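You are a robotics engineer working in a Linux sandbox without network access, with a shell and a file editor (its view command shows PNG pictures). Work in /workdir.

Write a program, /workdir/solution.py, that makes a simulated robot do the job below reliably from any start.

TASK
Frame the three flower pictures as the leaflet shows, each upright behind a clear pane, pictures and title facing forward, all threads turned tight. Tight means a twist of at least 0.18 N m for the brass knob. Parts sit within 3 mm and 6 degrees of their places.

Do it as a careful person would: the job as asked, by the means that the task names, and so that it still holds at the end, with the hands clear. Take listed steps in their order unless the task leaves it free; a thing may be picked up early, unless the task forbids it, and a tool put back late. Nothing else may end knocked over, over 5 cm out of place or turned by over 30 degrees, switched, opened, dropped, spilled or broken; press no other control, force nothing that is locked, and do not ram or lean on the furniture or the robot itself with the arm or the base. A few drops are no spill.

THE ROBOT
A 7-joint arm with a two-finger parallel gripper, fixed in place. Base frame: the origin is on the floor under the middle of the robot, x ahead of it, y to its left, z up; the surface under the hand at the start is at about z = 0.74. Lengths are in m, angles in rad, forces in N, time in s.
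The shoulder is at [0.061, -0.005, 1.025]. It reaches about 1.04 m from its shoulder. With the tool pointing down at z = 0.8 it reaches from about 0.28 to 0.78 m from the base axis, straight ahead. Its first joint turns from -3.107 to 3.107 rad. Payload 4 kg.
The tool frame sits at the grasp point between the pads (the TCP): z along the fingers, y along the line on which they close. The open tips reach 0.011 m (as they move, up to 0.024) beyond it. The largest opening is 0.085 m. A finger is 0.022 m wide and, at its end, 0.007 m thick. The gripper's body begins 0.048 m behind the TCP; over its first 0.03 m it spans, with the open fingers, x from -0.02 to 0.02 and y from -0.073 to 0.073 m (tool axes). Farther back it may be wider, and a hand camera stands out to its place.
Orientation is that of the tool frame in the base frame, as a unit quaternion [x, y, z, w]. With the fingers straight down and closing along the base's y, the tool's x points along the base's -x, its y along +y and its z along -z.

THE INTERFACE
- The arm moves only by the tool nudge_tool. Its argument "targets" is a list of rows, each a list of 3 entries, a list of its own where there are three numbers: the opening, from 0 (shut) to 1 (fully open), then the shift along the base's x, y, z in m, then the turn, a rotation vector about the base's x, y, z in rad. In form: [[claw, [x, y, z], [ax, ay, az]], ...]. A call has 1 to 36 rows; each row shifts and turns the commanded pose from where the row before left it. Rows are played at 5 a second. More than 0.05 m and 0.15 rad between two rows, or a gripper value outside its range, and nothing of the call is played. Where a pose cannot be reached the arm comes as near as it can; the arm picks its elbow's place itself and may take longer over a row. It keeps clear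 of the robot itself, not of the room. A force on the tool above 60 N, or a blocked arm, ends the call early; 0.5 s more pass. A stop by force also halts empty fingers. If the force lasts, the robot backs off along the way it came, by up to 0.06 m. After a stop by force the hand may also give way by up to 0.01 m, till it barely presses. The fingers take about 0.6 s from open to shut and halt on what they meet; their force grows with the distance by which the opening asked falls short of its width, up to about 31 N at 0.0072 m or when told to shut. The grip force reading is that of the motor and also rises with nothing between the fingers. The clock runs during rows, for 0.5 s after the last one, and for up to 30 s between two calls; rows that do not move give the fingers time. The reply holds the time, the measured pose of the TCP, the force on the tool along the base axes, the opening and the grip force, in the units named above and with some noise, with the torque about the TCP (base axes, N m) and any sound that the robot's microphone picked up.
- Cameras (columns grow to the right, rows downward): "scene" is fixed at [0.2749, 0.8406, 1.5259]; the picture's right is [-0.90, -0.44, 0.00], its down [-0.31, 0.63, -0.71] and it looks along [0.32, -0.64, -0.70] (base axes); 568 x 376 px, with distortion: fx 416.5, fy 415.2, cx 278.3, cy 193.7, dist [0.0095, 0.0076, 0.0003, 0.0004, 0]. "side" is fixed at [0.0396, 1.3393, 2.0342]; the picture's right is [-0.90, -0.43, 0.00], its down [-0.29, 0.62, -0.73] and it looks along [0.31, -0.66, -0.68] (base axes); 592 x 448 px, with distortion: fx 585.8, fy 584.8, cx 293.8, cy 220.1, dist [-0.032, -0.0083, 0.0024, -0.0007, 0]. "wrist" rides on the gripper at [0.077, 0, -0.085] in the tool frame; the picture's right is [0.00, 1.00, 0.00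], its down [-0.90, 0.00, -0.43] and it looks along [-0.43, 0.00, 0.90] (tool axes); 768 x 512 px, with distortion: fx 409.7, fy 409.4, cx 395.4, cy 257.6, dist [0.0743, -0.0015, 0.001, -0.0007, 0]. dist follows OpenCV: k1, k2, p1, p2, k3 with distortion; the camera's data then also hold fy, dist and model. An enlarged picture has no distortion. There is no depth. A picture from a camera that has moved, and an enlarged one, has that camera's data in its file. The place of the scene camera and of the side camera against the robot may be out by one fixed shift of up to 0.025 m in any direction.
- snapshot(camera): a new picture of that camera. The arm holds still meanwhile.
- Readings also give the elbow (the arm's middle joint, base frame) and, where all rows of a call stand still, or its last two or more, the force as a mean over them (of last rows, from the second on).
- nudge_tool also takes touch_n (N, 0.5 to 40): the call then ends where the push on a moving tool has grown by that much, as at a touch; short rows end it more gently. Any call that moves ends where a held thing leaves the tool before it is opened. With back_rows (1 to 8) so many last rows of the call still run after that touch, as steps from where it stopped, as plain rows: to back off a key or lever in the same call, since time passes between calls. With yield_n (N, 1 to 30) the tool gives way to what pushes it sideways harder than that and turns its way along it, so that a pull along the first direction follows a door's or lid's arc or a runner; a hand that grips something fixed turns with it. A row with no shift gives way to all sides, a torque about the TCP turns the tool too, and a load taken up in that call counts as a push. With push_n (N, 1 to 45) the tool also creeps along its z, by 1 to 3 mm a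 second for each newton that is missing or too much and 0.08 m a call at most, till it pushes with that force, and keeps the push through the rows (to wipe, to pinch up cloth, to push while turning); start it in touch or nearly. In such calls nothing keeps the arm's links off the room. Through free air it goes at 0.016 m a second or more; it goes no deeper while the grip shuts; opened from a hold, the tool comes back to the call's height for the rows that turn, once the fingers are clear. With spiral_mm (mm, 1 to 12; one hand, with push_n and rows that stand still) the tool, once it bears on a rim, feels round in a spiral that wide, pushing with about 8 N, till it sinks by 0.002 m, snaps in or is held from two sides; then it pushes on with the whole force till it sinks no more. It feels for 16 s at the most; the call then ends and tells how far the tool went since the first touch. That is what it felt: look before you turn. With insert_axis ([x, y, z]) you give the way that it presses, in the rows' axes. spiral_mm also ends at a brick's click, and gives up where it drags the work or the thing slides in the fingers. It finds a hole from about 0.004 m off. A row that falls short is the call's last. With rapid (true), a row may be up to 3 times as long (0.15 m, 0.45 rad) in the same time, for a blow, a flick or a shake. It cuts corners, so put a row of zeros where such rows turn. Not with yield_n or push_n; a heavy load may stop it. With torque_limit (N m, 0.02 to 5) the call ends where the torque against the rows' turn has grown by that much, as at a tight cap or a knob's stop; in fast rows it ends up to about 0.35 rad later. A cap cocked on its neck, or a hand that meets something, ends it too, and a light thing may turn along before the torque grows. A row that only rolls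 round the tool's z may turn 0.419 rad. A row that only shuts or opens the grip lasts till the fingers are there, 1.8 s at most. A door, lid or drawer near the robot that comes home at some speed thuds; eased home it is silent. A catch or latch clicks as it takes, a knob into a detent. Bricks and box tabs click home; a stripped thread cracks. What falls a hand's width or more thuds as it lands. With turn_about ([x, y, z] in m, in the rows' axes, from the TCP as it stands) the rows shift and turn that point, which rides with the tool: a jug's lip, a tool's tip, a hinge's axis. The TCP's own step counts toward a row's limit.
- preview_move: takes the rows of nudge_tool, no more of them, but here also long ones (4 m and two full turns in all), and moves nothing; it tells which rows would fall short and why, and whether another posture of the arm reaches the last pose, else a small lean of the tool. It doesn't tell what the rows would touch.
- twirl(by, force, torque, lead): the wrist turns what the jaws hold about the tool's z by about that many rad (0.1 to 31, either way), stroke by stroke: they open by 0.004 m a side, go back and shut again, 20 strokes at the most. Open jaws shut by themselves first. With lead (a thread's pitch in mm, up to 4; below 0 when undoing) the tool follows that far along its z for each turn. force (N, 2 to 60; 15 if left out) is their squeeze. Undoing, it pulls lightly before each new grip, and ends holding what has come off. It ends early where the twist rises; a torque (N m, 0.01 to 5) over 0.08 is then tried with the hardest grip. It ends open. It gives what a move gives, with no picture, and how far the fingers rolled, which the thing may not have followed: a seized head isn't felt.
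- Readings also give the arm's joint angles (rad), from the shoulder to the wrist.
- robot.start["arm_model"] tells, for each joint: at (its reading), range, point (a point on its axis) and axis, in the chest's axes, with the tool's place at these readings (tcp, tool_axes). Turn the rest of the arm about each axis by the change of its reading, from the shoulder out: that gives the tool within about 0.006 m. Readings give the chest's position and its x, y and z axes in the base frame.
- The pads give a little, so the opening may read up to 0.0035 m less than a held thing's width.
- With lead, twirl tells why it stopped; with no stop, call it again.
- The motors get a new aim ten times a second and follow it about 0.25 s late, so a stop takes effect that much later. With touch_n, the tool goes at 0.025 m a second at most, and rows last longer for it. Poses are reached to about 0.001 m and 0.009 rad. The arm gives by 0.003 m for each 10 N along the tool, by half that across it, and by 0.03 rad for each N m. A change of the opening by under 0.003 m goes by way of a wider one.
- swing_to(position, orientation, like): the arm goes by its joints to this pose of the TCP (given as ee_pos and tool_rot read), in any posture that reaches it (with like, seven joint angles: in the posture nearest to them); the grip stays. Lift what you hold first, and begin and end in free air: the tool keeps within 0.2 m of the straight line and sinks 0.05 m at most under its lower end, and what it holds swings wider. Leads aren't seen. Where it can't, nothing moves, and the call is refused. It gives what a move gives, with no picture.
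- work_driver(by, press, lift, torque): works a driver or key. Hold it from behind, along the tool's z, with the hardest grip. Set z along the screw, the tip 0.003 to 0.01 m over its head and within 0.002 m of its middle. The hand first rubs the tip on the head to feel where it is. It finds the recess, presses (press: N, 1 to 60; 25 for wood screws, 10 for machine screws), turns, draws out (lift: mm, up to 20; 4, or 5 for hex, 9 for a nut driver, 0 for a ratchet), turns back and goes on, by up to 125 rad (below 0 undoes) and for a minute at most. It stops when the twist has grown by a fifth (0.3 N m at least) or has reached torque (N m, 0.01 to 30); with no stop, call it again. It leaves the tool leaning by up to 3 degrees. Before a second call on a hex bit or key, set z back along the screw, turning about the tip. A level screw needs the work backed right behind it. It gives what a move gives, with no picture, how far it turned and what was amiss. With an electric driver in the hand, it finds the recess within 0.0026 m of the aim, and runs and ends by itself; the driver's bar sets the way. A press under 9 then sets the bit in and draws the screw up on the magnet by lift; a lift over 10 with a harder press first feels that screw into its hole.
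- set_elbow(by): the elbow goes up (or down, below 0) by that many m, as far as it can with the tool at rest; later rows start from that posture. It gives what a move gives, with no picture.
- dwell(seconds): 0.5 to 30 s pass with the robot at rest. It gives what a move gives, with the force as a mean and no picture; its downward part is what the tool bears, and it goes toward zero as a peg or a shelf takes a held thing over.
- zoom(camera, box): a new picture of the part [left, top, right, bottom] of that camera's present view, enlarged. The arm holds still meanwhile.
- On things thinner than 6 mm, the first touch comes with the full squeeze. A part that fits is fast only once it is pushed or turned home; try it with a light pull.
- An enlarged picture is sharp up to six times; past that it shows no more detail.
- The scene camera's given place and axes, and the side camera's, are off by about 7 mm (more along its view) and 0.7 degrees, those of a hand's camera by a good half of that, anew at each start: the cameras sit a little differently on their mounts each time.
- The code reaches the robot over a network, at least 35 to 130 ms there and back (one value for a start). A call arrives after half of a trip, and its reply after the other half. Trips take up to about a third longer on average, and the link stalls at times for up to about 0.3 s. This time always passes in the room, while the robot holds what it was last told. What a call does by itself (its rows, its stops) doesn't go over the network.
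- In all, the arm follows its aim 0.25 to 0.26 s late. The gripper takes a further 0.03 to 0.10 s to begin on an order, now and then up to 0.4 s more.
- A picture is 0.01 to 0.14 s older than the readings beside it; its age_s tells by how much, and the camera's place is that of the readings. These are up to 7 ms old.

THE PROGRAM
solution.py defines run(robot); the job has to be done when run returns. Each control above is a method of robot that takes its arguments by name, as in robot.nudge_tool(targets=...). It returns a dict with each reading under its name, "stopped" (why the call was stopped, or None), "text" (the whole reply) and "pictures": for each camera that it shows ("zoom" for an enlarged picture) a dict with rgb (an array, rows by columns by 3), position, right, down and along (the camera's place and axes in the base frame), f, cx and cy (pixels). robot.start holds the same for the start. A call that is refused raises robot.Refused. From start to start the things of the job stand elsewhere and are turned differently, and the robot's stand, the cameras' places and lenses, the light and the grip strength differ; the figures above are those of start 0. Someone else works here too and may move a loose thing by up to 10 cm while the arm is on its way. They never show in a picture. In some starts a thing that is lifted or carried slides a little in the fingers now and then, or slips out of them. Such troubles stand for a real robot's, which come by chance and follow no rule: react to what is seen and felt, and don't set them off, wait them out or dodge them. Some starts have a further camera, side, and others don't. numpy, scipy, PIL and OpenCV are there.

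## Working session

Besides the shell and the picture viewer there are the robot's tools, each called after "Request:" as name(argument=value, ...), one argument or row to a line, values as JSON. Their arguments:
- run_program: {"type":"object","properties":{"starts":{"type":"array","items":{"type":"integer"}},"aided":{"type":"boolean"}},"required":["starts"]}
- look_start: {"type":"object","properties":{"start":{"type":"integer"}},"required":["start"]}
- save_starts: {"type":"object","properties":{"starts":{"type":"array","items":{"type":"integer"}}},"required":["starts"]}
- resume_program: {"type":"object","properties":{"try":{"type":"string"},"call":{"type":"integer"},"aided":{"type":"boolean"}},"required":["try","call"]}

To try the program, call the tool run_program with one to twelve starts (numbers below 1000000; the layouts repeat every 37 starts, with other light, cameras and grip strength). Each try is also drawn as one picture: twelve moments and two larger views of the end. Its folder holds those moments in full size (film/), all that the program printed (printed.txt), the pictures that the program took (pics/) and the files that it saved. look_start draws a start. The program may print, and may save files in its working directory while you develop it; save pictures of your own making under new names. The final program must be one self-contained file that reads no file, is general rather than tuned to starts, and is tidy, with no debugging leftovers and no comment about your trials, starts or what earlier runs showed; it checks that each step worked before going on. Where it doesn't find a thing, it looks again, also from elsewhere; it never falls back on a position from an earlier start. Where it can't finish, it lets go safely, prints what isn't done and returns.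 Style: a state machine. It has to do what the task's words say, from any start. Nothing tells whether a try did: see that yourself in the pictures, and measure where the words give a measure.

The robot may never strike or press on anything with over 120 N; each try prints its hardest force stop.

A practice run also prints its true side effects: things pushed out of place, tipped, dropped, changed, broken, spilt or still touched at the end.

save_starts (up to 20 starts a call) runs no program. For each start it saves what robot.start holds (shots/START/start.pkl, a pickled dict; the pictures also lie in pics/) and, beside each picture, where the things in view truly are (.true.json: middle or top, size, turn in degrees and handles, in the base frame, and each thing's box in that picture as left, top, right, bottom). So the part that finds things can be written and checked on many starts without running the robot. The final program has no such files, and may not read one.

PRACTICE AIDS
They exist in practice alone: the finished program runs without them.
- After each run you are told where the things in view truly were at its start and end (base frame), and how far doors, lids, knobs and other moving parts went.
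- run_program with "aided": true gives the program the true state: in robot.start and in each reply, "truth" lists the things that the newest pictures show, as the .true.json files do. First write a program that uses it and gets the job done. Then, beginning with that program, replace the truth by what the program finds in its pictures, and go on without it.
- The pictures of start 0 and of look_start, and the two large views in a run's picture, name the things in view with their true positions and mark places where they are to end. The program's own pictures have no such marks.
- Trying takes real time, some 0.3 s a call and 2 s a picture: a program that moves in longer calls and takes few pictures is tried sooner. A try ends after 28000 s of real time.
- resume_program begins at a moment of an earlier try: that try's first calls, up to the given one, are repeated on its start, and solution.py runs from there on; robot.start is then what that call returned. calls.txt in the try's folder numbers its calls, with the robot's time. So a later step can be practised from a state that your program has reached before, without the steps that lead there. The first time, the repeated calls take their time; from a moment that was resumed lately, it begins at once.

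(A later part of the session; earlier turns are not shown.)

```bash
cd /workdir && sed -n 1,345p src/g_job.py
```

```text
# ---------------------------------------------------------------------------------- turning a knob

PITCH = 0.001
THREAD_START = 0.0063   # how far above its seat a knob is when the thread takes it
FIRM, TIGHT = 0.30, 0.21    # N m: the twist aimed at, and the least that will do where the pads slip before that


class Thread:
    """A knob on its rod, turned by rolling the tool, which may lean a little against the rod."""
    SWEEP = 2.4                             # rad to each side of the wrist's middle
    HEAD = (tip_reach(0.025) - 0.007) * Z   # where the knob's head belongs in the tool frame

    def __init__(self, arm, target, height):
        self.arm, self.target, self.height = arm, target, height
        self.width = arm.opening
        self.light_grip = self.width - 0.052 / max(arm.reply["grasp_force"], 20)
        self.level = arm.pose[:3, 1]        # the line on which the fingers close square to the rod
        self.twists = []                    # the highest of each stroke with the hardest grip

    def error(self):
        """From the point between the pads to the knob's head."""
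        return apply(self.target, (0.006 + max(self.height, 0.0)) * Z) - apply(self.arm.pose, self.HEAD)

    def wind_back(self, wrist_angle):
        """Lets go, rolls back till the wrist stands at this angle, and centres the fingers on the knob."""
        arm = self.arm
        arm.grip(self.width + 0.012)
        before = self.error()
        arm.roll(arm.wrist_angle - wrist_angle)
        arm.play([arm.row((before + self.error()) / 2)])
        note("   back", before * 1e3, self.error() * 1e3, arm.wrist_angle)

    def turn_down(self):
        """Turns the knob with a light grip, as far as the wrist goes; tells whether that ended early."""
        arm, before = self.arm, self.arm.pose
        arm.grip(self.light_grip)
        by = max(arm.wrist_angle + self.SWEEP, 0.4)
        stopped = arm.roll(by, shift=-PITCH * by / (2 * np.pi) * Z * (self.height > 0), torque_limit=0.12)
        turned = (turn_between(before, arm.pose) @ before[:3, 2] + 0.5) % (2 * np.pi) - 0.5
        self.height -= PITCH * turned / (2 * np.pi)
        note("   down", by, turned, self.height * 1e3, self.error() * 1e3, arm.reply["wrist_force"], arm.reply["torque"], arm.opening, arm.reply["grasp_force"], stopped)
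        return bool(stopped)

    def has_taken(self):
        """Tries with a light pull whether the thread holds the knob."""
        arm, before = self.arm, self.arm.pose
        taken = arm.feel(shifted(before, 0.008 * Z), 3, 0.0015) and distance(before, arm.pose) < 0.004
        note("pull", taken, off(before, arm.pose, pose(before[:3, 3])), arm.reply["wrist_force"])
        return taken

    def swivel(self, by):
        """Turns the tool about the rod, and gives the twist with which the knob holds against that."""
        arm, count = self.arm, int(abs(by) / 0.14) + 1
        lever = arm.pose[:3, :3] @ self.HEAD
        arm.play([arm.row(spin=by / count * Z)] * count, turn_about=lever.tolist())
        if np.linalg.norm(self.error()) > 0.005:
            raise Setback("the fingers have strayed from the knob")
        return arm.reply["torque"][2] - np.cross(lever, arm.reply["wrist_force"])[2]

    def tighten(self):
        """Turns the knob in small steps with the hardest grip and lets go; gives the highest twist."""
        arm = self.arm
        closing = arm.pose[:3, 1]
        past = np.arctan2(np.cross(self.level, closing) @ arm.pose[:3, 2], self.level @ closing)
        options = arm.wrist_angle + (past + np.pi / 2) % np.pi - np.pi / 2 + np.array([-np.pi, 0, np.pi])
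        self.wind_back(options[np.abs(options - 0.2).argmin()])
        square, twists, highest = arm.pose, [], 0.0
        self.swivel(0.32)
        arm.grip(0.0)
        while highest < FIRM and len(twists) < (16 if highest > 0.07 else 6):
            twists.append(self.swivel(-0.04))
            highest = max(highest, sum(twists[-3:]) / 3)
        note("   firm", np.array(twists), highest, self.error() * 1e3, arm.reply["wrist_force"], arm.reply["torque"], arm.opening)
        arm.grip(self.width + 0.012)
        self.swivel(turn_between(arm.pose, square)[2])
        return highest


# ---------------------------------------------------------------------------------- the job

LOOKING_CLAW = 0.022    # with the fingers so, they hide little and their edges show the camera's mounting
# Ways of looking: the point looked at, its distance, and the tool's bearing and tilt in degrees.
BOARD_LOOKS = (((-0.06, -0.25, 0), 0.40, 0, 25), ((-0.02, 0, 0.02), 0.32, 75, 50), ((-0.06, 0, 0), 0.40, 0, 25),
               ((-0.06, 0.24, 0), 0.40, 15, 30), ((-0.02, 0.02, 0.02), 0.30, -35, 10))
FOOT_LOOKS = (((-0.02, -0.06, 0.05), 0.34, 0, 45), ((-0.02, 0.06, 0.05), 0.34, 45, 45))
ROUND_LOOKS = (((-0.07, 0, 0), 0.36, 0, 25), ((-0.04, -0.08, 0), 0.36, 65, 55), ((-0.09, 0, 0), 0.36, 0, 60),
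               ((-0.04, 0.08, 0), 0.36, -65, 55), ((-0.07, 0, 0), 0.36, 0, -10))
FRAME_LOOKS = (((-0.02, 0.03, 0.09), 0.34, 0, 75), ((-0.02, -0.03, 0.09), 0.36, 0, 45))
LOOSE_THINGS = Boxes.spanning((-0.33, 0.2, -0.5, 0.5, 0, 0.12))     # room kept for parts whose place is not known
SAFE_GROUND = Boxes.spanning((-0.18, -0.08, -0.37, 0.37, 0, 1), (-0.18, 0.06, 0.22, 0.37, 0, 1), (-0.18, 0.06, -0.37, -0.22, 0, 1))
DITHER = ((0, 0), (-1, 0), (1, 0), (0, 1), (0, -1))     # aims at an opening: along the pads and across them
MOST_MISSES = 7
MOST_EFFORTS = 30       # plans and setbacks on the way to one place
MOST_VIEWS = 24         # in one search
MOST_STROKES = 10       # with the hardest grip, on one knob


class Job:
    """A state machine: each state is a method that does one step, checks it and gives the next state."""

    def __init__(self, robot):
        self.robot = robot
        self.arm = Arm(robot)
        self.room = None
        self.views = []             # of the wrist camera, since things last changed
        self.focus = None           # where a part was lost
        self.transfer = None
        self.drag = None
        self.held = None            # the held part's pose in the tool frame
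        self.misses = []            # where the held part has met the rim, from the middle of the opening
        self.aside = np.zeros(3)    # by which the aim is moved after a miss
        self.foot_in_doubt = False
        self.thread = None          # the knob that is being turned
        self.tight = []             # the places of the knobs that are tight
        self.troubles = []          # poses of the tool at which a step has failed
        self.faults = []            # what is amiss with the finished frame
        self.efforts = 0
        self.fewest_open = len(PLACES)
        self.reason = None

    def run(self):
        state = self.locate
        while state:
            try:
                state = state()
            except (Setback, self.robot.Refused) as setback:
                state = self.after(setback)

    def after(self, setback):
        self.efforts, self.reason = self.efforts + 1, str(setback)
        return self.recover if self.efforts <= MOST_EFFORTS + 4 * (self.held is not None) else self.give_up

    # Finding things.

    def locate(self):
        """Finds the board and the leaflet roughly."""
        for views in self.overviews():
            match, board = find_board(views, self.arm.shoulder)
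            seen, share = fit_outline(PLAIN_FIXTURE, board, views, [0.02] * 3 + [0.01, 0.01, 0.03],
                                      [0.012, 0.008, 0.006, 0.004, 0.003])
            contrast, leaflet = find_leaflet(views, seen)
            note("locate", match, share, contrast, leaflet[:3, 3])
            if match > 0.3 and share > SEEN and contrast > 0.1:
                self.room = Room(board, leaflet)
                return self.survey
        raise Setback("the framing board and the leaflet were not found")

    def overviews(self):
        """Views of the whole table: from each fixed camera, then from the hand held high."""
        for camera in sorted(self.robot.start["pictures"].keys() - {"wrist"}):
            yield [View(self.robot.snapshot(camera=camera)["pictures"][camera], np.zeros(6))]
        arm, views = self.arm, []
        arm.rise()
        for bearing in (-1.0, -0.35, 0.35, 1.0):
            arm.swing(np.array([bearing, -0.2, 0, 1.3, 0, 1.3, 0]))
            views.append(arm.look())
        yield views

    def look_from(self, tool):
        self.arm.travel(tool, self.wide_berth())
        return self.arm.look()

    def wide_berth(self):
        """Readies the hand for looking, and gives what it has to keep clear of meanwhile."""
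        self.arm.claw = LOOKING_CLAW
        return self.room.obstacles() + LOOSE_THINGS.at(self.room.board)

    def looks_at(self, frame, looks):
        """Takes these looks one by one, but for those that the arm cannot get to."""
        for look in looks:
            with contextlib.suppress(NoWay):
                yield self.look_from(stance(self.arm, self.wide_berth(), frame, *look))

    def look_at(self, frame, looks):
        views = list(self.looks_at(frame, looks))
        if not views:
            raise NoWay("there is no place to look from")
        return views

    def scout(self, count):
        """Takes more views, of the places that those at hand show least."""
        for _ in range(count):
            self.views.append(self.look_from(vantage(self.arm, self.room, self.wide_berth(), self.views,
                                                     *self.room.hiding_places(self.focus))))

    def survey(self):
        """Measures the board, the foot and the mounting of the wrist camera."""
        room = self.room
        self.views = self.look_at(room.board, BOARD_LOOKS)
        room.board = find_board(self.views, self.arm.shoulder)[1]
        share = room.measure(self.views)
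        note("survey", share, self.arm.mount * 1e3, room.tint)
        if share < SEEN:
            self.room = None
            raise Setback("the framing board could not be measured")
        self.arm.safe_ground = SAFE_GROUND.at(room.board)
        self.scout(3)
        return self.search

    def search(self):
        """Finds the missing parts in the views at hand, or looks for them from more places."""
        room = self.room
        if self.views:
            room.take_stock(self.views, len(self.views) >= MOST_VIEWS / 2, self.focus)
        missing = room.missing()
        if not missing:
            self.focus = None
            return self.choose
        self.reason = "not found: " + ", ".join(kind.name for kind in missing)
        note(self.reason)
        if len(self.views) >= MOST_VIEWS:
            return self.give_up
        if self.focus is not None and len(self.views) < 2 and any(kind.stands for kind in missing):
            self.views += self.looks_at(room.level(pose(self.focus)), ROUND_LOOKS)
            self.scout(max(0, 4 - len(self.views)))
        else:
            self.scout(2)
        return self.search

    def lose(self, *parts):
        """Forgets where these parts are, so that they are looked for."""
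        self.room.parts = [part for part in self.room.parts if part not in parts]
        self.views, self.focus = [], np.r_[parts[0].pose[:2, 3], self.room.board[2, 3] + 0.02] if parts else None

    def check_foot(self):
        """Measures the foot anew from two sides; it lies loose and may have slid."""
        room = self.room
        where, share = room.fit_foot(self.look_at(room.foot, FOOT_LOOKS), 40)
        note("check foot", share, off(room.foot, where))
        if share < SEEN:
            raise Setback("the foot is not where it was")
        if room.slide_to(where) > 0.0008:
            room.move_foot(where)
        self.foot_in_doubt = False
        return self.choose

    # Taking a part.

    def open_places(self):
        return [place for place in PLACES if place in self.room.unfilled() or place.kind is KNOB and place not in self.tight]

    def choose(self):
        """Plans the next pick and put, in the leaflet's order."""
        arm, room, places = self.arm, self.room, self.open_places()
        if len(places) < self.fewest_open:
            self.fewest_open, self.efforts, self.troubles, arm.wary = len(places), 0, [], False
        if self.efforts > MOST_EFFORTS:
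            return self.give_up
        if self.foot_in_doubt:
            return self.check_foot
        if room.missing():
            return self.search
        if not places:
            return self.inspect
        place, self.efforts = places[0], self.efforts + 1
        if place not in room.unfilled():
            return self.reach_for_knob
        move = place is PLACES[0] and self.efforts < MOST_EFFORTS / 2 and early_move(arm, room, self.troubles) \
            or next_move(arm, room, places, self.troubles)
        if move is None:
            self.lose(*room.loose(place.kind))
            raise Setback(f"there is no way to take the {place.kind.name}")
        if isinstance(move, Drag):
            self.drag = move
            note("plan DRAG", move.part.kind.name, apply(inverse(room.board), move.part.pose[:3, 3]), move.shift @ room.board[:3, :3], move.tool[:3, 2])
            return self.slide
        self.transfer = t = move
        note("plan", t.part.kind.name, apply(inverse(room.board), t.part.pose[:3, 3]), "to", apply(inverse(room.board), t.target[:3, 3]), "tilt", t.grasp.tilt, "cost", float(t.cost), "fall", float(t.fall), t.grasp.play)
        return self.approach

    def slide(self):
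        """Bears on the part with the finger tips and slides it; where it has got to is then seen anew."""
        arm, room, drag = self.arm, self.room, self.drag
        arm.claw = 0.0
        arm.travel(shifted(drag.tool, 0.05 * Z), room.obstacles(), then=[drag.tool, shifted(drag.tool, drag.shift)])
        self.lose(drag.part)
        if arm.close_in(drag.tool, Z, (0.025, 0.008)) or arm.feel(shifted(drag.tool, -0.02 * Z), 2, 0.002):
            note("touch", off(drag.tool, arm.pose, room.level(drag.tool)))
            end = arm.pose[:3, 3] + drag.shift
            for share in (0.7, 1):
                rows = arm.rows([shifted(arm.pose, share * (end - arm.pose[:3, 3]) * (1, 1, 0))], 0.004)
                if arm.play([arm.row()] * 2 + rows, push_n=5, insert_axis=[0, 0, -1]):
                    break
            note("dragged", off(drag.tool, arm.pose, room.level(drag.tool)), arm.reply["wrist_force"], arm.reply["stopped"])
            self.focus = self.focus + drag.shift / 2
        arm.move(shifted(arm.pose, 0.05 * Z), step=0.025)
        return self.choose

    def approach(self):
        """Goes near the part and sees whether it is still there."""
        arm, room, t = self.arm, self.room, self.transfer
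        part, arm.claw = t.part, t.grasp.opening
        self.troubles.append(t.pick)
        arm.travel(backed(t.pick, STANDOFF), room.obstacles(), then=[t.pick, shifted(t.pick, LIFT * Z)])
        view = arm.look()
        seen, share = room.refit(part, view)
        note("seen", share, off(part.pose, seen, room.level(part.pose)))
        if share > (0.35 if part.kind in room.tumbled and part.kind.stands else SEEN):
            part.pose, planned = seen, part.pose
            if angle(planned, seen) > 0.2:
                self.troubles.pop()
                return self.choose
        elif len(self.troubles) < 3 or share < 0.3:
            self.lose(part)
            self.views = [view]
            raise Setback(f"the {part.kind.name} is not where it was")
        return self.grasp

    def take(self, tool):
        """Goes in by feel and grips the part; backs out again where that fails."""
        arm, t = self.arm, self.transfer
        met = arm.close_in(tool, -tool[:3, 2], (0.045, 0.028, 0.012, 0))
        note("at grasp", met, off(tool, arm.pose), arm.reply["wrist_force"])
        if not met and t.grasp.press:
            arm.feel(backed(tool, -t.grasp.press), 3, 0.0015)
            note("pressed", off(tool, arm.pose), arm.reply["wrist_force"])
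        if not met:
            arm.grip(t.grasp.width - 0.008)
            arm.grip(0.0 if arm.opening > t.grasp.width - 0.004 else arm.claw)
        note("gripped", arm.opening, arm.reply["grasp_force"], off(tool, arm.pose), arm.reply["wrist_force"])
        if not self.holding():
            arm.grip(t.grasp.opening)
            self.lose(*self.room.loose_near(t.part))
            arm.move(backed(tool, STANDOFF), step=0.025)
            raise Setback(f"the fingers missed the {t.part.kind.name}")

    def grasp(self):
        """Grips the part and lifts it."""
        arm, t = self.arm, self.transfer
        self.take(t.pick)
        slip = inverse(arm.pose) @ t.pick
        self.held = twist(np.r_[slip[:3, 3] * (1, 0, 1), turn_between(pose(), slip) * Y]) @ inverse(t.grasp.tool)
        if t.grasp.press:
            arm.play([arm.row(0.004 * Z)])
        self.lift(self.hanging_free(arm.pose, LIFT))
        self.troubles.pop()
        return self.carry

    def holding(self):
        width = self.transfer.grasp.width
        return self.arm.claw == 0 and abs(self.arm.opening - width) < min(0.004, 0.6 * width)

    def check_hold(self):
        if not self.holding():
            raise Setback(f"the {self.transfer.part.kind.name} slipped out of the fingers")
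```

```bash
cd /workdir && sed -n 346,700p src/g_job.py; cat dev/t77.py; cat dev/lib.py
```

```text
    @property
    def load(self):
        return self.transfer.part.kind.solid.at(self.held)

    def hanging_free(self, tool, least):
        """The pose, at least so far above this one, at which the held part hangs free."""
        obstacles = self.room.obstacles(self.transfer.part)
        poses = [shifted(tool, rise * Z) for rise in np.arange(least, 0.2, 0.004)]
        return next((above for above in poses if self.load.at(above).clear_of(obstacles, 0.008)), poses[0])

    def lift(self, tool):
        """Raises the held part by feel. One that does not come is let go."""
        arm, t = self.arm, self.transfer
        if arm.feel(tool, 8) and self.holding():
            arm.grip(t.grasp.opening)
            self.foot_in_doubt = True
            raise Setback(f"the {t.part.kind.name} is stuck")
        self.check_hold()

    # Setting it in.

    def carry(self):
        t, room = self.transfer, self.room
        tool, self.misses, self.aside = t.target @ inverse(self.held), [], np.zeros(3)
        self.troubles.append(tool)
        if t.place and t.place not in room.tried:
            room.tried.append(t.place)
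        self.arm.travel(self.hanging_free(tool, t.entry + 0.02), room.obstacles(t.part), self.load, then=[shifted(tool, t.fall * Z)])
        return self.align

    def align(self):
        """Sees how the part sits in the fingers now, and brings it right over its opening."""
        arm, t = self.arm, self.transfer
        self.check_hold()
        held = self.seen_in_hand()
        if held is not self.held:
            moved = arm.pose[:3, :3] @ (apply(held, t.part.kind.lower_end) - self.end) * (1, 1, 0)
            self.misses = [miss + moved for miss in self.misses]
            self.held, t.grasp = held, replace(t.grasp, tool=inverse(held), made=True)
            planner = Planner(arm, self.room, t.part, grasps=[t.grasp])
            falls = planner.endings(t.place)[2] if t.place else [t.fall] * planner.has_room(shifted(t.target, t.fall * Z), 0)
            if len(falls) == 0:
                raise Setback(f"the {t.part.kind.name} has slid too far in the fingers")
            t.fall = falls[0]
            arm.move(self.above(t.entry + 0.022), step=0.02)
        self.aside = self.next_aim()
        for stops in ((0.011, 0.005), (0.0035,), (0.0025,)):
            if arm.close_in(self.above(t.entry), Z, stops, self.end):
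                return self.try_again
            note("over", *self.miss())
            if np.linalg.norm(self.offset()[:2]) < 0.0008 or not t.entry:
                break
        return self.insert

    def next_aim(self):
        """The first aim, from the middle of the opening, at which the part has not met the rim yet."""
        kind, closing = self.transfer.part.kind, self.arm.pose[:3, 1]
        step = 0.0045 if kind is RAIL else 0.0015
        for along, across in DITHER if len(self.misses) < MOST_MISSES else ():
            aim = step * (along * np.cross(Z, closing) + across * closing) * (1, 1, 0)
            if all(np.linalg.norm(aim - miss) > 0.6 * step for miss in self.misses):
                return aim
        raise Setback(f"the {kind.name} does not go in")

    def seen_in_hand(self):
        """The held part's pose in the tool frame: the one known, unless the wrist camera clearly shows another."""
        arm, view = self.arm, self.arm.look()
        held, share = self.fit_held(view)
        if share > CLEARLY_SEEN and not self.misses and not self.differs(held):
            return self.held
        arm.move(shifted(arm.pose, self.room.foot[:3, :3] @ (-0.008, 0.008, 0.008)))
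        view = arm.look().joined(view)
        held, share = self.fit_held(view)
        if share < CLEARLY_SEEN or self.misses:
            other, better = max(self.slides(view), key=lambda fit: fit[1])
            note("held?", better, off(self.held, other, self.held @ pose(self.transfer.part.kind.lower_end)))
            if better > share + (0.1 if self.misses else 0.2):
                held, share = other, better
        return held if share > (SEEN if self.misses else 0.7) and self.differs(held) else self.held

    def slides(self, view):
        """Fits of the held part that begin far from its known pose. A light sheet seldom pivots much."""
        kind = self.transfer.part.kind
        aside = 0.006 if kind is POST else 0.003 if kind.stands else 0
        sink = 0.003 if kind is PLATE else 0.006
        for slide in itertools.product(np.unique((-aside, 0, aside)), [0], (sink, 0, -sink, -2 * sink), [0],
                                       np.linspace(-0.24, 0.24, 7), [0]):
            held, share = self.fit_held(view, slide)
            yield held, share - bool(kind.stands) * 2 * max(angle(held, self.held) - 0.06, 0)

    def fit_held(self, view, slide=None):
        """Fits the held part, which may have given way to its weight: it sinks between the pads or pivots on them."""
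        kind, up = self.transfer.part.kind, unit(self.held[:3, 2] * (1, 0, 1))
        pads = pose(0.015 * Z, np.column_stack([np.cross(Y, up), Y, up]))
        start = pads @ twist(np.zeros(6) if slide is None else slide) @ inverse(pads) @ self.held
        spread = [0.003 if kind is POST else 0.0006, 0.0004, 0.003, 0.004, 0.02 if kind.stands else 0.04, 0.005]
        seen, share = self.room.fit(kind, view.tool @ start, [view], spread, [0.004, 0.003, 0.002, 0.001, 0.001],
                                    self.transfer.part, view.tool @ pads)
        note("held", len(view.layers), share, "end", off(view.tool @ self.held, seen, view.tool @ self.held @ pose(kind.lower_end)), self.arm.opening) if slide is None else 0
        return inverse(view.tool) @ seen, share

    def differs(self, held):
        """Whether a pose of the held part differs from the known one by more than the camera's view of it leaves in doubt."""
        t, change = self.transfer, inverse(self.held) @ held
        kind = t.part.kind
        doubt = 4 if kind is not RAIL and (not t.entry or kind.tilt_cost(t.grasp.tilt) > 0.7) else 1
        shift = np.linalg.norm((apply(change, kind.lower_end) - kind.lower_end) * (1, 1, 0.5))
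        return shift > doubt * (0.001 if self.misses else 0.002) or np.hypot(*change[:2, 2]) > doubt * 0.035

    @property
    def end(self):
        """The held part's lower end in the tool frame."""
        return apply(self.held, self.transfer.part.kind.lower_end)

    def above(self, height):
        """The tool's pose with the held part so far above its target."""
        return shifted(self.transfer.target, self.aside + height * Z) @ inverse(self.held)

    def offset(self):
        return apply(self.arm.pose, self.end) - apply(self.above(0), self.end)

    def lower(self, height, force, step):
        """Lowers the held part by feel to this height above its target; tells whether it met something."""
        met = self.arm.feel(self.above(height), force, step, self.end)
        note("lower", height, met, *self.miss())
        self.check_hold()
        return met

    def miss(self):
        return (self.offset() @ self.room.foot[:3, :3] * 1e3).round(1), (turn_between(self.above(0), self.arm.pose) * 1e3).round(), self.arm.reply["wrist_force"], self.arm.reply["torque"]

    def insert(self):
        """Lowers the part; the height at which it meets something tells whether it went in."""
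        t = self.transfer
        if t.part.kind is KNOB and t.place:
            met = self.lower(0.0, 3, 0.0015)
            return self.start_thread if met and (self.misses or self.offset()[2] < t.entry - 0.0017) else self.try_again
        if t.part.kind in (RAIL, PLATE) and t.place:
            return self.work_in
        if t.entry < 0.02:
            self.lower(t.fall - 0.003, 4, 0.0015)
            return self.release if self.offset()[2] < (t.entry / 2 or 0.009) + t.fall else self.try_again
        if self.lower(t.entry - 0.008, 5, 0.002):
            return self.try_again
        if self.lower(t.fall or 0.007, 10, 0.005):
            return self.release if self.offset()[2] < max(t.entry / 2, 0.016) else self.try_again
        if not t.fall:
            self.lower(-0.003, 5, 0.0015)
        return self.release

    def work_in(self):
        """Lowers the rail or the plate. Where it bears on a rod's tip or shoulder or on a rim, the hand feels round."""
        arm, height = self.arm, np.inf
        home, engaged = (0.005, 0.019) if self.transfer.part.kind is RAIL else (0.003, 0.003)
        self.lower(-0.003, 5, 0.002)
        while home < self.offset()[2] < height - 0.002:
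            height = self.offset()[2]
            arm.play([arm.row()] * 2, push_n=6, spiral_mm=3.5 if height > 0.019 else 2, insert_axis=[0, 0, -1])
            note("spiral", *self.miss(), arm.reply["stopped"])
            if self.offset()[2] < height - 0.002:
                self.aside = self.aside + self.offset() * (1, 1, 0)
            self.lower(-0.003, 5, 0.002)
        return self.release if self.offset()[2] < engaged else self.try_again

    def try_again(self):
        """Notes where the part has met the rim, and lifts it off."""
        t = self.transfer
        self.foot_in_doubt |= t.place is not None
        self.misses.append((self.aside + self.offset()) * (1, 1, 0))
        self.lift(self.above(max(t.entry + 0.02, self.offset()[2] + 0.01)))
        return self.align

    def release(self):
        arm, t = self.arm, self.transfer
        arm.grip(t.grasp.opening)
        t.part.pose, t.part.place, self.held = t.target, t.place, None
        arm.move(backed(arm.pose, STANDOFF), step=0.025)
        if not topples(t.target):
            return self.verify
        self.room.tumbled.add(t.part.kind)
        self.lose(t.part)
        return self.choose

    def verify(self):
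        """Sees whether the part sits where it was put, and whether the foot has stayed."""
        room, t, view = self.room, self.transfer, self.arm.look()
        seen, share = room.fit_upright(t.part.kind, t.target, [view], t.part)
        foot, foot_share = room.fit_foot([view])
        note("put", share, off(t.target, seen), "foot", foot_share, off(room.foot, foot), room.slide_to(foot))
        self.foot_in_doubt |= t.place is not None and (room.slide_to(foot) > 0.0015 or foot_share < 0.4)
        if share < (0.65 if t.place and t.part.kind.stands else 0.5) or distance(seen, t.target) > 0.003:
            self.lose(t.part)
            raise Setback(f"the {t.part.kind.name} is not where it was put")
        self.troubles.pop()
        return self.read_front if t.part.unread else self.choose

    def read_front(self):
        """Looks at the front of a sheet that has been turned over, to tell which way up it is."""
        room, part, views = self.room, self.transfer.part, []
        part.pose = max(part.pose, part.pose @ turn(X, 180), key=lambda where: where[2, 2])
        if room.faces_away(part.pose):
            return self.choose
        for view in self.looks_at(room.level(part.pose), ROUND_LOOKS):
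            views.append(view)
            match, turned = room.front(part.kind, part.pose, [view])
            note("read", match, turned[2, :3])
            if match > READ:
                part.pose, part.unread = turned, False
                return self.choose
        self.lose(part)
        self.views = views
        return self.choose

    # Turning a knob.

    def start_thread(self):
        """Gives the knob its first turn and tries whether the thread has taken it."""
        arm, t = self.arm, self.transfer
        self.thread, before = Thread(arm, t.target, THREAD_START), arm.wrist_angle
        self.thread.turn_down()
        if self.thread.has_taken():
            t.part.pose, t.part.place, self.held = t.target, t.place, None
            return self.screw
        arm.roll(arm.wrist_angle - before)
        arm.grip(0.0)
        return self.try_again

    def screw(self):
        """One long stroke with a light grip, which cannot harm the thread."""
        self.thread.wind_back(Thread.SWEEP)
        stopped = self.thread.turn_down()
        return self.tighten if stopped or self.thread.height < -0.0004 else self.screw

    def tighten(self):
        """One short stroke with the hardest grip. Where the pads slip early, each further stroke gains a little."""
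        twists = self.thread.twists
        twists.append(self.thread.tighten())
        if twists[-1] < 0.08 and len(twists) < MOST_STROKES:
            return self.screw
        if max(twists) < FIRM and sum(twist > TIGHT for twist in twists) < 3 and len(twists) < MOST_STROKES:
            return self.tighten
        if max(twists) < TIGHT:
            self.faults.append(f"a knob took a twist of {max(twists):.2f} N m only")
        self.tight.append(self.transfer.place)
        return self.release

    def reach_for_knob(self):
        """Comes back to a knob that sits on its rod and is not tight yet."""
        arm, room, place = self.arm, self.room, self.open_places()[0]
        part, target = next(part for part in room.parts if part.place is place), room.target(place)
        indices = Planner(arm, room, part, self.troubles).endings(place)[0]
        if len(indices) == 0:
            raise Setback("there is no way to reach the knob")
        grasp = KNOB.grasps[indices[0]]
        self.transfer, arm.claw = Transfer(part, pose(), grasp, target, place, 0.0, 0.0), grasp.opening
        tool = shifted(target, 0.003 * Z) @ grasp.tool
        self.troubles.append(tool)
        arm.travel(backed(tool, STANDOFF), room.obstacles(), then=[tool])
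        seen, share = room.fit_upright(KNOB, shifted(target, 0.003 * Z), [arm.look()], part)
        height = np.clip(seen[2, 3] - target[2, 3], 0, 0.006) if share > SEEN else 0.003
        self.take(shifted(target, height * Z) @ grasp.tool)
        self.thread = Thread(arm, target, height)
        return self.screw

    # When a step has failed.

    def recover(self):
        """Puts down what is held, or gets the hand clear and looks again."""
        arm, t = self.arm, self.transfer
        if self.room is None or self.room.tint is None:
            return self.locate
        if self.held is not None and self.holding():
            return self.park
        if self.held is not None:
            t.part.pose, self.held = arm.pose @ self.held, None
            self.room.tumbled.add(t.part.kind)
            self.lose(*self.room.loose_near(t.part))
        self.foot_in_doubt |= arm.wary
        self.clear_hand()
        return self.choose

    def park(self):
        """Makes a free spot the held part's target."""
        t = self.transfer
        self.lift(self.hanging_free(self.arm.pose, 0.01))
        planner = Planner(self.arm, self.room, t.part, self.troubles, [replace(t.grasp, tool=inverse(self.held), made=True)])
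        (t.target, t.fall), t.place = planner.parking(t.part.pose @ t.alike), None
        return self.carry

    def clear_hand(self):
        """Opens the fingers if they are shut and takes the hand up out of the things."""
        arm = self.arm
        if arm.claw < arm.opening - 0.0005:
            arm.grip(min(FULL_OPENING, arm.opening + 0.016))
        if not hand(arm.opening).at(arm.pose).clear_of(self.room.obstacles(), 0.02):
            arm.play(arm.rows([backed(arm.pose, 0.05)]), touch_n=15)
        lowest = hand(arm.opening).at(arm.pose).corners()[..., 2].min() - self.room.board[2, 3]
        if lowest < 0.14:
            arm.play(arm.rows([shifted(arm.pose, (0.14 - lowest) * Z)]), touch_n=15)

    # The end.

    def inspect(self):
        """Looks at the finished frame from the front, with the hand well clear of it."""
        room, faults = self.room, list(self.faults)
        views = self.look_at(room.foot, FRAME_LOOKS)
        for part in room.parts:
            if part.kind in FRONTS:
                match, turned = room.front(part.kind, part.pose, views)
                note("inspect", part.kind.name, match)
                good = match > 0.5 and angle(turned, part.pose) < 1
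            else:
                seen, share = room.fit_upright(part.kind, part.pose, views, part)
                note("inspect", part.kind.name, share, off(part.pose, seen))
                good = part.kind is PANE or share > (0.6 if part.kind is PLATE else 0.4) and distance(seen, part.pose) < 0.003
            if not good and part.kind is PLATE:
                self.lose(part)
                raise Setback("the title plate is not in its slot")
            if not good:
                faults.append(f"the {part.kind.name} is not seen in its place")
        print("The frame is built" + (f", but {' and '.join(faults)}." if faults else "."))
        return None

    def give_up(self):
        """Sets down what is still held, lets go and tells what is left."""
        arm, room = self.arm, self.room
        if self.held is not None and self.holding():
            arm.play(arm.rows([shifted(arm.pose, (room.board[2, 3] - arm.pose[2, 3]) * Z)]), touch_n=4)
        if room:
            self.clear_hand()
        print(f"Stopped: {self.reason}. Not done:", ", ".join(place.kind.name for place in (self.open_places() if room else PLACES)))
        return None


def run(robot):
    Job(robot).run()
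import glob,sys,json,os,pickle,time
for f in sorted(glob.glob('/workdir/src/*.py')): exec(compile(open(f).read(),f,'exec'))
np.set_printoptions(precision=3,suppress=True,linewidth=200)
def shot(s):
    st=pickle.load(open(f'/workdir/shots/{s}/start.pkl','rb'))
    T={}
    for c in ('scene','side','wrist'):
        p=f'/workdir/shots/{s}/pics/000_{c}.true.json'
        if os.path.exists(p):
            for x in json.load(open(p))['things']: T[(x['name'],tuple(x['centre']))]=x
    return st,list(T.values())
exec(open('/workdir/dev/truth.py').read())
exec(open('/workdir/dev/harness.py').read())
def runlog(run):
    d=pickle.load(open(f'/workdir/runs/{run}/dev.pkl','rb')); return d
def tool_of(r): return pose(r['ee_pos'],Rotation.from_quat(r['tool_rot']).as_matrix())
def runviews(run,mount,cam='wrist'):
    """call number -> View"""
    d=runlog(run); fs=sorted((f for f in glob.glob(f'/workdir/runs/{run}/pics/*_{cam}.json') if not os.path.basename(f).startswith('000')),key=lambda f:int(os.path.basename(f).split('_')[0]))
    calls=[c for c in d['log'] if (c[1]=='snapshot' and c[2]['camera']==cam) or (cam=='zoom' and c[1]=='zoom')]; out={}
    for f,c in zip(fs[len(fs)-len(calls):],calls):
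        j=json.load(open(f)); j['rgb']=cv2.imread(f[:-4]+'png')[...,::-1].copy(); r=[x[3] for x in d['log'] if x[0]<c[0] and 'ee_pos' in x[3]][-1]; t=tool_of(r)
        out[c[0]]=View(j,mount,float(np.clip(r['opening'],0,.085))); out[c[0]].ee=t; out[c[0]].reply=r; out[c[0]].truth=c[3].get('truth')
    if cam=='wrist':
        b=np.median([v.ee[:3,3]-(v.given@inverse(CAMERA))[:3,3] for v in out.values()],axis=0)
        for v in out.values(): v.given=shifted(v.given,b)
    return out
def state(run,n):
    s=runlog(run)['saved']; k=max(k for k in s if k<=n); return loads(s[k][1])
def draw(v,sh,F,sc=1,others=NO_BOXES,im=None,col=(0,255,0)):
    if im is None: im=cv2.resize(v.rgb,None,fx=sc,fy=sc,interpolation=cv2.INTER_CUBIC)
    for u in visible_outline(v,sh.outline,F,others+v.hand+sh.solid.grown(-.0004).at(F))[1]: cv2.circle(im,tuple(np.round(((u+.5)*sc-.5)*16).astype(int)),14,col,-1,cv2.LINE_AA,4)
    return im
def save(im,f='/workdir/pics/m.png'): cv2.imwrite(f,np.ascontiguousarray(im[...,::-1]))
def grid(ims,cols):
    ims=list(ims)+[np.zeros_like(ims[0])]*(-len(ims)%cols); return np.vstack([np.hstack(ims[i:i+cols]) for i in range(0,len(ims),cols)])

def cviews(s,mount):
    S=pickle.load(open(f'/workdir/dev/C{s}.pkl','rb')); vs=[View(S[k],mount,0.0) for k in 'abcdef']
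    o=np.median([S[k]['p']-v.tool[:3,3] for k,v in zip('abcdef',vs)],axis=0)
    vs.append(View(S['start']['wrist'],mount,.085))
    for v in vs: v.given=shifted(v.given,o)
    return pose(S['O'],S['Y']),S['truth'],vs

def endstate(run):
    s=runlog(run)['saved']; return loads(s[max(s)][1])
def survey_set(run):
    S=endstate(run); V=runviews(run,S['arm'].mount); T=shot(int(run.split('start')[1]))[1]; r=S['room']
    return S,r,list(V.values()),true_parts(T,r.board)
LOUD=0cat: dev/t77.py: No such file or directory
```

```bash
cd /workdir && ls; ls dev | tr '\n' ' '; cat t77.py; sed -n 280,342p src/e_room.py
```

```text
build.py
dev
e1.py
e2.py
e3.py
ev.sh
old
pics
runs
seg.sh
shots
show.sh
solution.py
src
start0
t1.py
t10.py
t11.py
t12.py
t13.py
t14.py
t15.py
t16.py
t17.py
t18.py
t19.py
t2.py
t20.py
t21.py
t22.py
t23.py
t24.py
t25.py
t26.py
t27.py
t28.py
t29.py
t3.py
t30.py
t31.py
t32.py
t33.py
t34.py
t35.py
t36.py
t37.py
t38.py
t39.py
t4.py
t40.py
t41.py
t42.py
t43.py
t44.py
t45.py
t46.py
t47.py
t48.py
t49.py
t5.py
t50.py
t51.py
t52.py
t53.py
t54.py
t55.py
t56.py
t57.py
t58.py
t59.py
t6.py
t60.py
t61.py
t62.py
t63.py
t64.py
t65.py
t66.py
t67.py
t68.py
t69.py
t7.py
t70.py
t71.py
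t72.py
t73.py
t74.py
t75.py
t76.py
t77.py
t8.py
t9.py
C1.pkl C16.pkl C3.pkl C5.pkl S4.pkl S5.pkl aim.py align_rows.pkl base.py cands0.pkl cands1.pkl dls.py drops.py e1.py e2.py e3.py e4.py ed.py exp_swing.py fake.py fallen_cases.pkl fit1.pkl geo.py harness.py k1.py k2.py lib.py m0.npy mont.py plate_cases.pkl run1.py run2.py sets.pkl truth.py x1.py exec(open('dev/lib.py').read())
QUIET=0
for run,n in (('026_start28',39),('026_start32',39)):
    S=state(run,n); V=runviews(run,S['arm'].mount); r=S['room']; vs=[v for k,v in V.items() if k<=26+('32' in run)*7]
    r.parts=[p for p in r.parts if p.kind is not KNOB]; print(run,len(vs))
    r.find_lying(KNOB,vs,.68); print([(p.pose[2,2].round(2)) for p in r.loose(KNOB)])
    for k in (553,597,677) if '28' in run else (466,509,574):
        p=min(r.loose(KNOB),key=lambda p:p.pose[2,2]); w,sh=r.refit(p,V[k]); print(k,round(sh,2),off(p.pose,w))
    QUIET=1; arm=S['arm']; arm.robot=None
    for later in (0,1):
      room=copy.copy(r); room.parts=[copy.copy(q) for q in r.parts]
      p=min(room.loose(KNOB),key=lambda p:p.pose[2,2])
      if later: room=room.before(PLACES[11]); room.parts=[q for q in room.parts if q.kind is not KNOB or q is p]
      for it in range(4):
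        t0=time.time(); t=next_transfer(arm,room,PLACES[12],[]) if later else early_move(arm,room,[])
        if t is None: print('none'); break
        print(later,t.part is p,'tilt',t.grasp.tilt,round(float(t.cost),1),apply(inverse(r.board),t.target[:3,3]),t.target[2,2].round(2),'tool',t.pick[:3,2],(t.target@t.grasp.tool)[:3,2],f'{time.time()-t0:.0f}s')
        t.part.pose=t.target
        if t.place: break
    QUIET=0
                self.find_lying(kind, views, least_share)
        for kind in (*FRONTS, PANE, PLATE, RAIL, POST):
            if kind in self.missing() and len(views) >= (14 if focus is None else 4 if kind.stands else 6):
                self.find_fallen(kind, views, thorough, focus)

    def fit(self, kind, start, views, spread, reaches, without=None, frame=None):
        """A part's pose and the share seen. The upright plate's edges are like a slot's, so its colour counts most."""
        blockers = self.blockers(without)
        where, share = fit_outline(kind, start, views, spread, reaches, blockers, frame)
        if kind is PLATE and abs(where[2, 2]) > 0.9:
            share = (share + 2 * max(brass_share(view, where, blockers, self.tint) for view in views)) / 3
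        return where, share

    def refit(self, part, view):
        """The pose of a loose part that is seen from near, and the share seen."""
        def fit(start):
            flat = part.kind.stands and not part.in_stand
            return self.fit(part.kind, start, [view], ON_ITS_FACE if flat else IN_STAND if part.in_stand else ON_TABLE,
                            [0.004, 0.003, 0.002, 0.001, 0.001], part, None if flat else self.level(start))

        seen, share = fit(part.pose)
        if share < 0.65:
            other, better = max(map(fit, look_alikes(part.kind, part.pose)), key=lambda found: found[1])
            note("other?", share, better, off(seen, other, self.level(seen)))
            if better > share + 0.18:
                return other, better
        return seen, share

    def fit_upright(self, kind, start, views, without=None):
        """Fits a part that stands about so, and may sit too high; the plate's edges tell too little of its height."""
        spread = [0.001, 0.001, 0.0002 if kind is PLATE else 0.004, 0.01, 0.01, 0.03]
        return self.fit(kind, start, views, spread, [0.003, 0.002, 0.001, 0.001], without)

    def find_placed(self, views, least_share):
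        """A part that was lost on the way to its place may sit in it, or be stuck part of the way in."""
        for place in self.tried:
            if place.kind in self.missing() and place in self.unfilled():
                kind, target = place.kind, self.target(place)
                fits = [self.fit_upright(kind, shifted(target, rise * Z), views) for rise in np.arange(0, place.entry + 0.003, 0.005)]
                where, share = max(fits, key=lambda fit: fit[1] + 0.15 * place.seats(target, fit[0]))
                note("placed?", kind.name, round(share, 2), off(target, where))
                shows = self.front(kind, where, views)[0] > READ if kind in FRONTS else not kind.stands or share > 0.68
                if len(views) > 1 and shows and share > least_share and np.linalg.norm((where - target)[:2, 3]) < 0.004:
                    self.parts.append(Part(kind, target, place) if place.seats(target, where) else Part(kind, where))

    def free_stands(self, kind, without=None):
        poses = [self.board @ pose((x, y, kind.size[2] / 2)) for x, y in kind.stands]
        return [where for where in poses if all(distance(where, p.pose) > 0.015 for p in self.parts if p is not without)]

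    def standing(self, kind, views):
        """For each stand that is not known to be taken: the pose of such a sheet in it, and whether one shows there."""
        blockers, fits = self.blockers(), []
        for stand in self.free_stands(kind):
            leans = [fit_outline(kind, start, views, IN_STAND, [0.002, 0.0015, 0.001], blockers) for start in look_alikes(kind, stand)]
            where, _ = max(leans, key=lambda fit: fit[1] - 0.5 * angle(fit[0], stand))
            fits.append((best_share(kind, where, views, blockers), where))
        note("standing", kind.name, [(round(share, 2), round(float(np.degrees(angle(w, self.board))))) for share, w in fits])
        return [(where, share > 0.45) for share, where in sorted(fits, key=lambda fit: -fit[0])]

    def find_standing(self, views):
        """Pictures are told by their fronts; once they are all known, the other sheets of their size are panes."""
        sought = self.missing().keys() - self.tumbled
        if PLATE in sought:
```

```bash
cd /workdir && cat src/d_arm.py
```

```text
# ---------------------------------------------------------------------------------- the arm

FORWARD = np.diag([1.0, -1.0, -1.0])    # fingers down, the camera on the side away from the robot

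JOINT_AXES = np.array([Z, Y, -Z, Y, -Z, Y, -Z])
FULL_RANGE = np.array([2.1, 2.15, 3.0, 2.53, 3.0, 2.04, 3.05])      # the upper arm keeps off what stands behind the shoulder
EASY_RANGE = np.array([1.9, 1.5, 1.4, 2.53, 2.4, 2.04, 3.0])
ALOFT_RANGE = np.array([(-1.3, 0.25, 0, 1.25, -2.4, -1.2, -2.6), (1.3, 0.25, 0, 1.25, 2.4, 1.2, 2.6)])


class Setback(Exception):
    """A step that did not work; the job looks again and tries anew."""


class NoWay(Setback):
    """A pose to which no free way was found."""


def berth(body, obstacles, *ends):
    """The gap to keep on a way between these poses."""
    gap = min(0.02, 0.7 * body.at(ends).gap(obstacles))
    return min(gap, 1.5 * gap - 0.0005)


class Arm:
    def __init__(self, robot):
        self.robot = robot
        self.read(robot.start)
        self.claw = self.opening
        self.mount = np.zeros(6)
        self.offsets = []
        self.last_view = None
        self.safe_ground = NO_BOXES     # over which a load is best carried
        self.wary = False           # set once the arm has met something where it expected free air
        model, chest = robot.start["arm_model"], np.array(robot.start["chest position"])
        shoulder, elbow, wrist = (np.array(model["point"][i]) for i in (1, 3, 5))
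        self.shoulder = chest + np.array([*model["point"][0][:2], shoulder[2]])
        self.upper_arm, self.forearm = np.linalg.norm(elbow - shoulder), np.linalg.norm(wrist - elbow)
        self.hand_length = np.linalg.norm(model["tcp"] - wrist)
        self.lengths = (0, self.upper_arm, 0, self.forearm, 0, self.hand_length, 0)

    def read(self, reply):
        self.reply = reply
        self.pose = pose(reply["ee_pos"], Rotation.from_quat(reply["tool_rot"]).as_matrix())
        self.opening = float(np.clip(reply["opening"], 0, FULL_OPENING))
        return reply.get("stopped")

    def look(self):
        """A picture of the wrist camera, placed in the frame of the arm's own readings."""
        picture = self.robot.snapshot(camera="wrist")["pictures"]["wrist"]
        view = View(picture, self.mount, self.opening)
        self.offsets.append(self.pose[:3, 3] - view.tool[:3, 3])
        view.given = shifted(view.given, np.median(self.offsets, axis=0))
        self.last_view = view
        return view

    # The arm's joints and reach, to about a centimetre.

    @property
    def joints(self):
        return np.array(self.reply["joint angles"])

    def links(self, joints):
        """The poses of the seven links' far ends, the last being the tool's."""
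        poses = [pose(self.shoulder)]
        for by, axis, length in zip(joints + (0, 0, 0, 0, 0, 0, np.pi), JOINT_AXES, self.lengths):
            poses.append(poses[-1] @ twist(np.r_[0, 0, 0, by * axis]) @ pose(length * Z))
        return np.array(poses[1:])

    def postures(self, tool):
        """The two sets of joint angles that reach a pose with the elbow on top, the less wound one first."""
        wrist = tool[:3, 3] - self.hand_length * tool[:3, 2] - self.shoulder
        elbow = np.arccos(np.clip((wrist @ wrist - self.upper_arm ** 2 - self.forearm ** 2)
                                  / (2 * self.upper_arm * self.forearm), -1, 1))
        lean = np.arctan2(np.hypot(*wrist[:2]), wrist[2]) \
            - np.arctan2(self.forearm * np.sin(elbow), self.upper_arm + self.forearm * np.cos(elbow))
        joints = np.array([np.arctan2(wrist[1], wrist[0]), lean, 0, elbow, 0, 0, 0])
        rest = self.links(joints)[3, :3, :3].T @ tool[:3, :3]
        joints[4:] = -np.arctan2(rest[1, 2], rest[0, 2]), np.arccos(np.clip(rest[2, 2], -1, 1)), -np.arctan2(-rest[2, 1], rest[2, 0])
        flipped = np.r_[joints[:4], joints[4:] * (1, -1, 1) - np.pi * np.sign(joints[4:]) * (1, 0, 1)]
        return sorted((joints, flipped), key=lambda option: np.max(np.abs(option[4:]) / EASY_RANGE[4:]))

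    def course(self, poses):
        """The joint angles at each of these poses, if the arm follows them; it takes the least motion for each step."""
        joints, course = self.joints, []
        for before, after in itertools.pairwise([self.pose, *poses]):
            step = np.r_[after[:3, 3] - before[:3, 3], turn_between(before, after)]
            count = int(np.linalg.norm(step * (5, 5, 5, 1, 1, 1)) / 0.08) + 1
            for _ in range(count):
                links = self.links(joints)
                axes = np.einsum("nij,nj->ni", links[:, :3, :3], JOINT_AXES)
                levers = links[-1, :3, 3] - np.vstack([self.shoulder, links[:-1, :3, 3]])
                joints = joints + np.linalg.lstsq(np.c_[np.cross(axes, levers), axes].T, step / count, rcond=None)[0]
            course.append(joints)
        return np.array(course)

    def keeps_within(self, poses, limits, obstacles):
        """Whether in following these poses the joints stay within the limits and the forearm clear of the obstacles."""
        course, forearm = self.course(poses), Boxes.spanning((-0.05, 0.05, -0.05, 0.05, -self.forearm - 0.06, -0.06))
        return np.all(np.abs(course) < limits) and forearm.at([self.links(joints)[3] for joints in course]).clear_of(obstacles, 0.005)

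    def strain(self, tools):
        """For an array of poses: about 0 where they are easy, more near the arm's limits, endless beyond them."""
        wrist = tools[..., :3, 3] - self.hand_length * tools[..., :3, 2] - self.shoulder
        span, radius = np.linalg.norm(wrist, axis=-1), np.linalg.norm(wrist[..., :2], axis=-1)
        cosine = (span ** 2 + self.forearm ** 2 - self.upper_arm ** 2) / (2 * span * self.forearm)
        slope = (np.arctan2(wrist[..., 2], radius) - np.arccos(np.clip(cosine, -1, 1)))[..., None]
        outward = unit(wrist * (1, 1, 0))
        forearm = outward * np.cos(slope) + Z * np.sin(slope)
        bend = np.arccos(np.clip(np.sum(forearm * tools[..., :3, 2], -1), -1, 1))
        roll = np.arccos(np.clip(np.sum(tools[..., :3, 0] * unit(outward + Z), -1), -1, 1))
        longest = self.upper_arm + self.forearm
        margin = np.min([(span - 0.262) / 0.05, (longest - 0.012 - span) / 0.03, (radius - 0.22) / 0.05,
                         (1.92 - bend) / 0.3], axis=0)
        return np.where(margin > 0, np.clip(1 - margin, 0, 1) + 0.8 * np.clip(roll - 1.5, 0, None), np.inf)

    # Moves.

    def rows(self, poses, step=0.045, swing=0.14):
        rows, before = [], self.pose
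        for after in poses:
            shift, spin = after[:3, 3] - before[:3, 3], turn_between(before, after)
            count = int(max(1, np.ceil(np.linalg.norm(shift) / step), np.ceil(np.linalg.norm(spin) / swing)))
            rows += [self.row(shift / count, spin / count)] * count
            before = after
        return rows

    def row(self, shift=(0, 0, 0), spin=(0, 0, 0)):
        return [float(np.clip(self.claw / FULL_OPENING, 0, 1)), [float(v) for v in shift], [float(v) for v in spin]]

    def play(self, rows, **options):
        """Gives why the rows ended early, or None."""
        for first in range(0, len(rows), 36):
            stopped = self.read(self.robot.nudge_tool(targets=rows[first:first + 36], **options))
            if stopped:
                return stopped
        return None

    def can_follow(self, poses):
        picked = np.unique(np.linspace(0, len(poses) - 1, 36).round().astype(int))
        rows = self.rows([poses[i] for i in picked], step=4, swing=4)
        try:
            return "fall short" not in self.robot.preview_move(targets=rows)["text"]
        except self.robot.Refused:
            return False

    def go(self, poses, step=0.045):
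        """Through free air, along straight lines, as far as the arm gets."""
        stopped = self.play(self.rows(poses, step) + [self.row()], **(dict(touch_n=15) if self.wary else {}))
        if stopped:
            self.wary |= "left the tool" not in stopped
            raise Setback(f"the arm was {stopped}")

    def move(self, *poses, step=0.045):
        self.go(poses, step)
        self.expect(poses[-1])

    def expect(self, tool):
        if distance(self.pose, tool) > 0.008 or angle(self.pose, tool) > 0.06:
            raise Setback("the arm fell short")

    def aimed(self, tool, point):
        """The pose that puts a point of the tool frame where tool would; turns within the joints' play are left out."""
        if angle(self.pose, tool) > 0.012:
            return tool
        return shifted(self.pose, apply(tool, point) - apply(self.pose, point))

    def feel(self, tool, force, step=0.005, point=np.zeros(3)):
        """Goes slowly to a pose, and tells whether it met something on the way."""
        met = bool(self.play(self.rows([self.aimed(tool, point)], step), touch_n=force))
        if not met:
            self.expect(tool)
        return met

    def close_in(self, tool, back, stops, point=np.zeros(3)):
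        """Feels towards tool from the direction back and aims anew at each stop, so that no joint has to reverse."""
        return any(self.feel(shifted(tool, stop * back), 6, point=point) for stop in stops)

    def grip(self, opening):
        self.claw = opening
        self.play([self.row()] * 2)

    def roll(self, by, step=0.4, shift=np.zeros(3), **options):
        """Turns the tool about its own z; gives why that ended early, or None."""
        count = int(np.ceil(abs(by) / step))
        return self.play([self.row(shift / count, self.pose[:3, 2] * by / count)] * count, **options)

    @property
    def wrist_angle(self):
        return self.joints[6]

    def swing_through(self, postures, tools):
        """Goes by the joints to each of these poses, in about these postures; tells whether the arm accepted them all."""
        try:
            for joints, tool in zip(postures, tools):
                if self.read(self.robot.swing_to(position=tool[:3, 3].tolist(), like=joints.tolist(),
                                                 orientation=Rotation.from_matrix(tool[:3, :3]).as_quat().tolist())):
                    raise Setback("the arm was stopped while it swung round")
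        except self.robot.Refused:
            return False
        return True

    def swing(self, goal):
        """Goes by the joints to these angles, in as few stages as the arm accepts, or as far as it does."""
        for stages in (1, 2, 4):
            postures = np.linspace(self.joints, goal, stages + 1)[1:]
            if self.swing_through(postures, [self.links(joints)[-1] for joints in postures]):
                return

    def rise(self, obstacles=NO_BOXES, load=NO_BOXES):
        """Raises the whole arm about the shoulder, till the hand and its load can swing above everything."""
        body, height = self.body(load), 0.06 + np.linalg.norm(load.corners(), axis=2).max(initial=0)
        for lift in (0, 0.04, 0.08, 0.12):
            start = shifted(self.pose, lift * Z - self.shoulder)
            wrist = start[:3, 3] - self.hand_length * start[:3, 2]
            start = shifted(start, -max(np.linalg.norm(wrist) + 0.03 - self.upper_arm - self.forearm, 0) * unit(wrist * (1, 1, 0)))
            out = start[:3, 3]
            degrees = np.degrees(np.arcsin(min(0.9, height / np.linalg.norm(out))) - np.arcsin(unit(out)[2]))
            poses = [shifted(self.pose, s * (out + self.shoulder - self.pose[:3, 3])) for s in np.linspace(0, 1, 3 + int(50 * lift))[1:]]
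            poses += [shifted(turn(unit(np.cross(out, Z)), by) @ start, self.shoulder) for by in np.arange(2, degrees + 2, 2)]
            if degrees <= 0 and not lift:
                return
            if body.at(poses).clear_of(obstacles, berth(body, obstacles, self.pose)):
                self.go(poses[1::2])
                break
        if self.pose[2, 3] < self.shoulder[2] + height - 0.05:
            raise NoWay("the arm cannot rise")

    def body(self, load):
        return hand(max(self.claw, self.opening)) + load

    def way(self, goal, joints, obstacles, load):
        """A low free way to goal along which the joints would turn evenly to these angles: its cost, postures and poses."""
        start, body = self.joints, self.body(load)
        first, last = (np.r_[end[:3, 3] - tool[:3, 3], turn_between(tool, end)]
                       for end, tool in ((self.pose, self.links(start)[-1]), (goal, self.links(joints)[-1])))
        s = np.linspace(0, 1, 2 * int(np.max(np.abs(joints - start) * (18, 16, 8, 16, 8, 10, 8))) + 15)[1:, None]
        along = s * s * (3 - 2 * s)
        postures = start + along * (joints - start)
        tools = np.array([pose(tool[:3, 3] + error[:3], rotation_of(error[3:]) @ tool[:3, :3])
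                          for tool, error in zip((self.links(p)[-1] for p in postures), first + along * (last - first))])
        outward, options = unit((tools[:, :3, 3] - self.shoulder) * (1, 1, 0)), []
        for rise, pull in itertools.product((0, 0.03, 0.06, 0.1, 0.15, 0.22), (0, 0.06, -0.06, 0.1, 0.14)):
            poses = tools.copy()
            poses[:, :3, 3] += 4 * s * (1 - s) * (rise * Z - pull * outward)
            lengths = np.linalg.norm(np.diff(poses[:, :2, 3], axis=0), axis=1)
            risk = 0 if load is NO_BOXES else lengths @ (1.8 - 1.5 * self.safe_ground.hold(poses[1:, :3, 3]))
            options.append((rise + abs(pull) + risk, poses))
        margin = berth(body, obstacles, self.pose, goal)
        for cost, poses in sorted(options, key=lambda option: option[0]):
            if np.isfinite(self.strain(poses)).all() and body.at(poses).clear_of(obstacles, margin):
                return cost, postures[1::2], poses[1::2]
        return np.inf, [], []

    def nearest_first(self, postures):
        return sorted(postures, key=lambda joints: np.abs(joints - self.joints).sum())

    def outsets(self, goal, obstacles, load):
        """Brings the arm into one posture after the other for going on to goal, and gives the joints' limits from each.

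        A load is swung low where that can be done, the empty hand high above everything.
        """
        postures = self.postures(goal)
        yield postures, EASY_RANGE
        for joints in self.nearest_first(postures) if load is not NO_BOXES else ():
            stages = [items[::-3][::-1] for items in self.way(goal, joints, obstacles, load)[1:]]
            if len(stages[0]) and np.all(np.abs(joints) < FULL_RANGE):
                done = self.swing_through(*stages)
                note("low swing", done, len(stages[0]), joints, self.joints)
                yield self.nearest_first(postures), FULL_RANGE
        for joints in (*postures, np.zeros(7)):
            self.rise(obstacles, load)
            self.swing(np.clip(joints, *ALOFT_RANGE))
            note("aloft") if load is not NO_BOXES else 0
            yield self.nearest_first(postures), FULL_RANGE

    def travel(self, goal, obstacles, load=NO_BOXES, then=()):
        """Goes to goal round the obstacles, in a posture from which the poses in then can be followed."""
        for postures, limits in self.outsets(goal, obstacles, load):
            ways = (self.way(goal, joints, obstacles, load) for joints in postures)
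            if load is not NO_BOXES:
                ways = sorted([self.way(goal, self.course([goal])[0], obstacles, load), *ways], key=lambda way: way[0])
            for _, _, way in ways:
                if len(way) and self.keeps_within([*way, *then], limits, obstacles) and self.can_follow([*way, *then]):
                    return self.move(*way)
        raise NoWay("there is no way for the arm")
```

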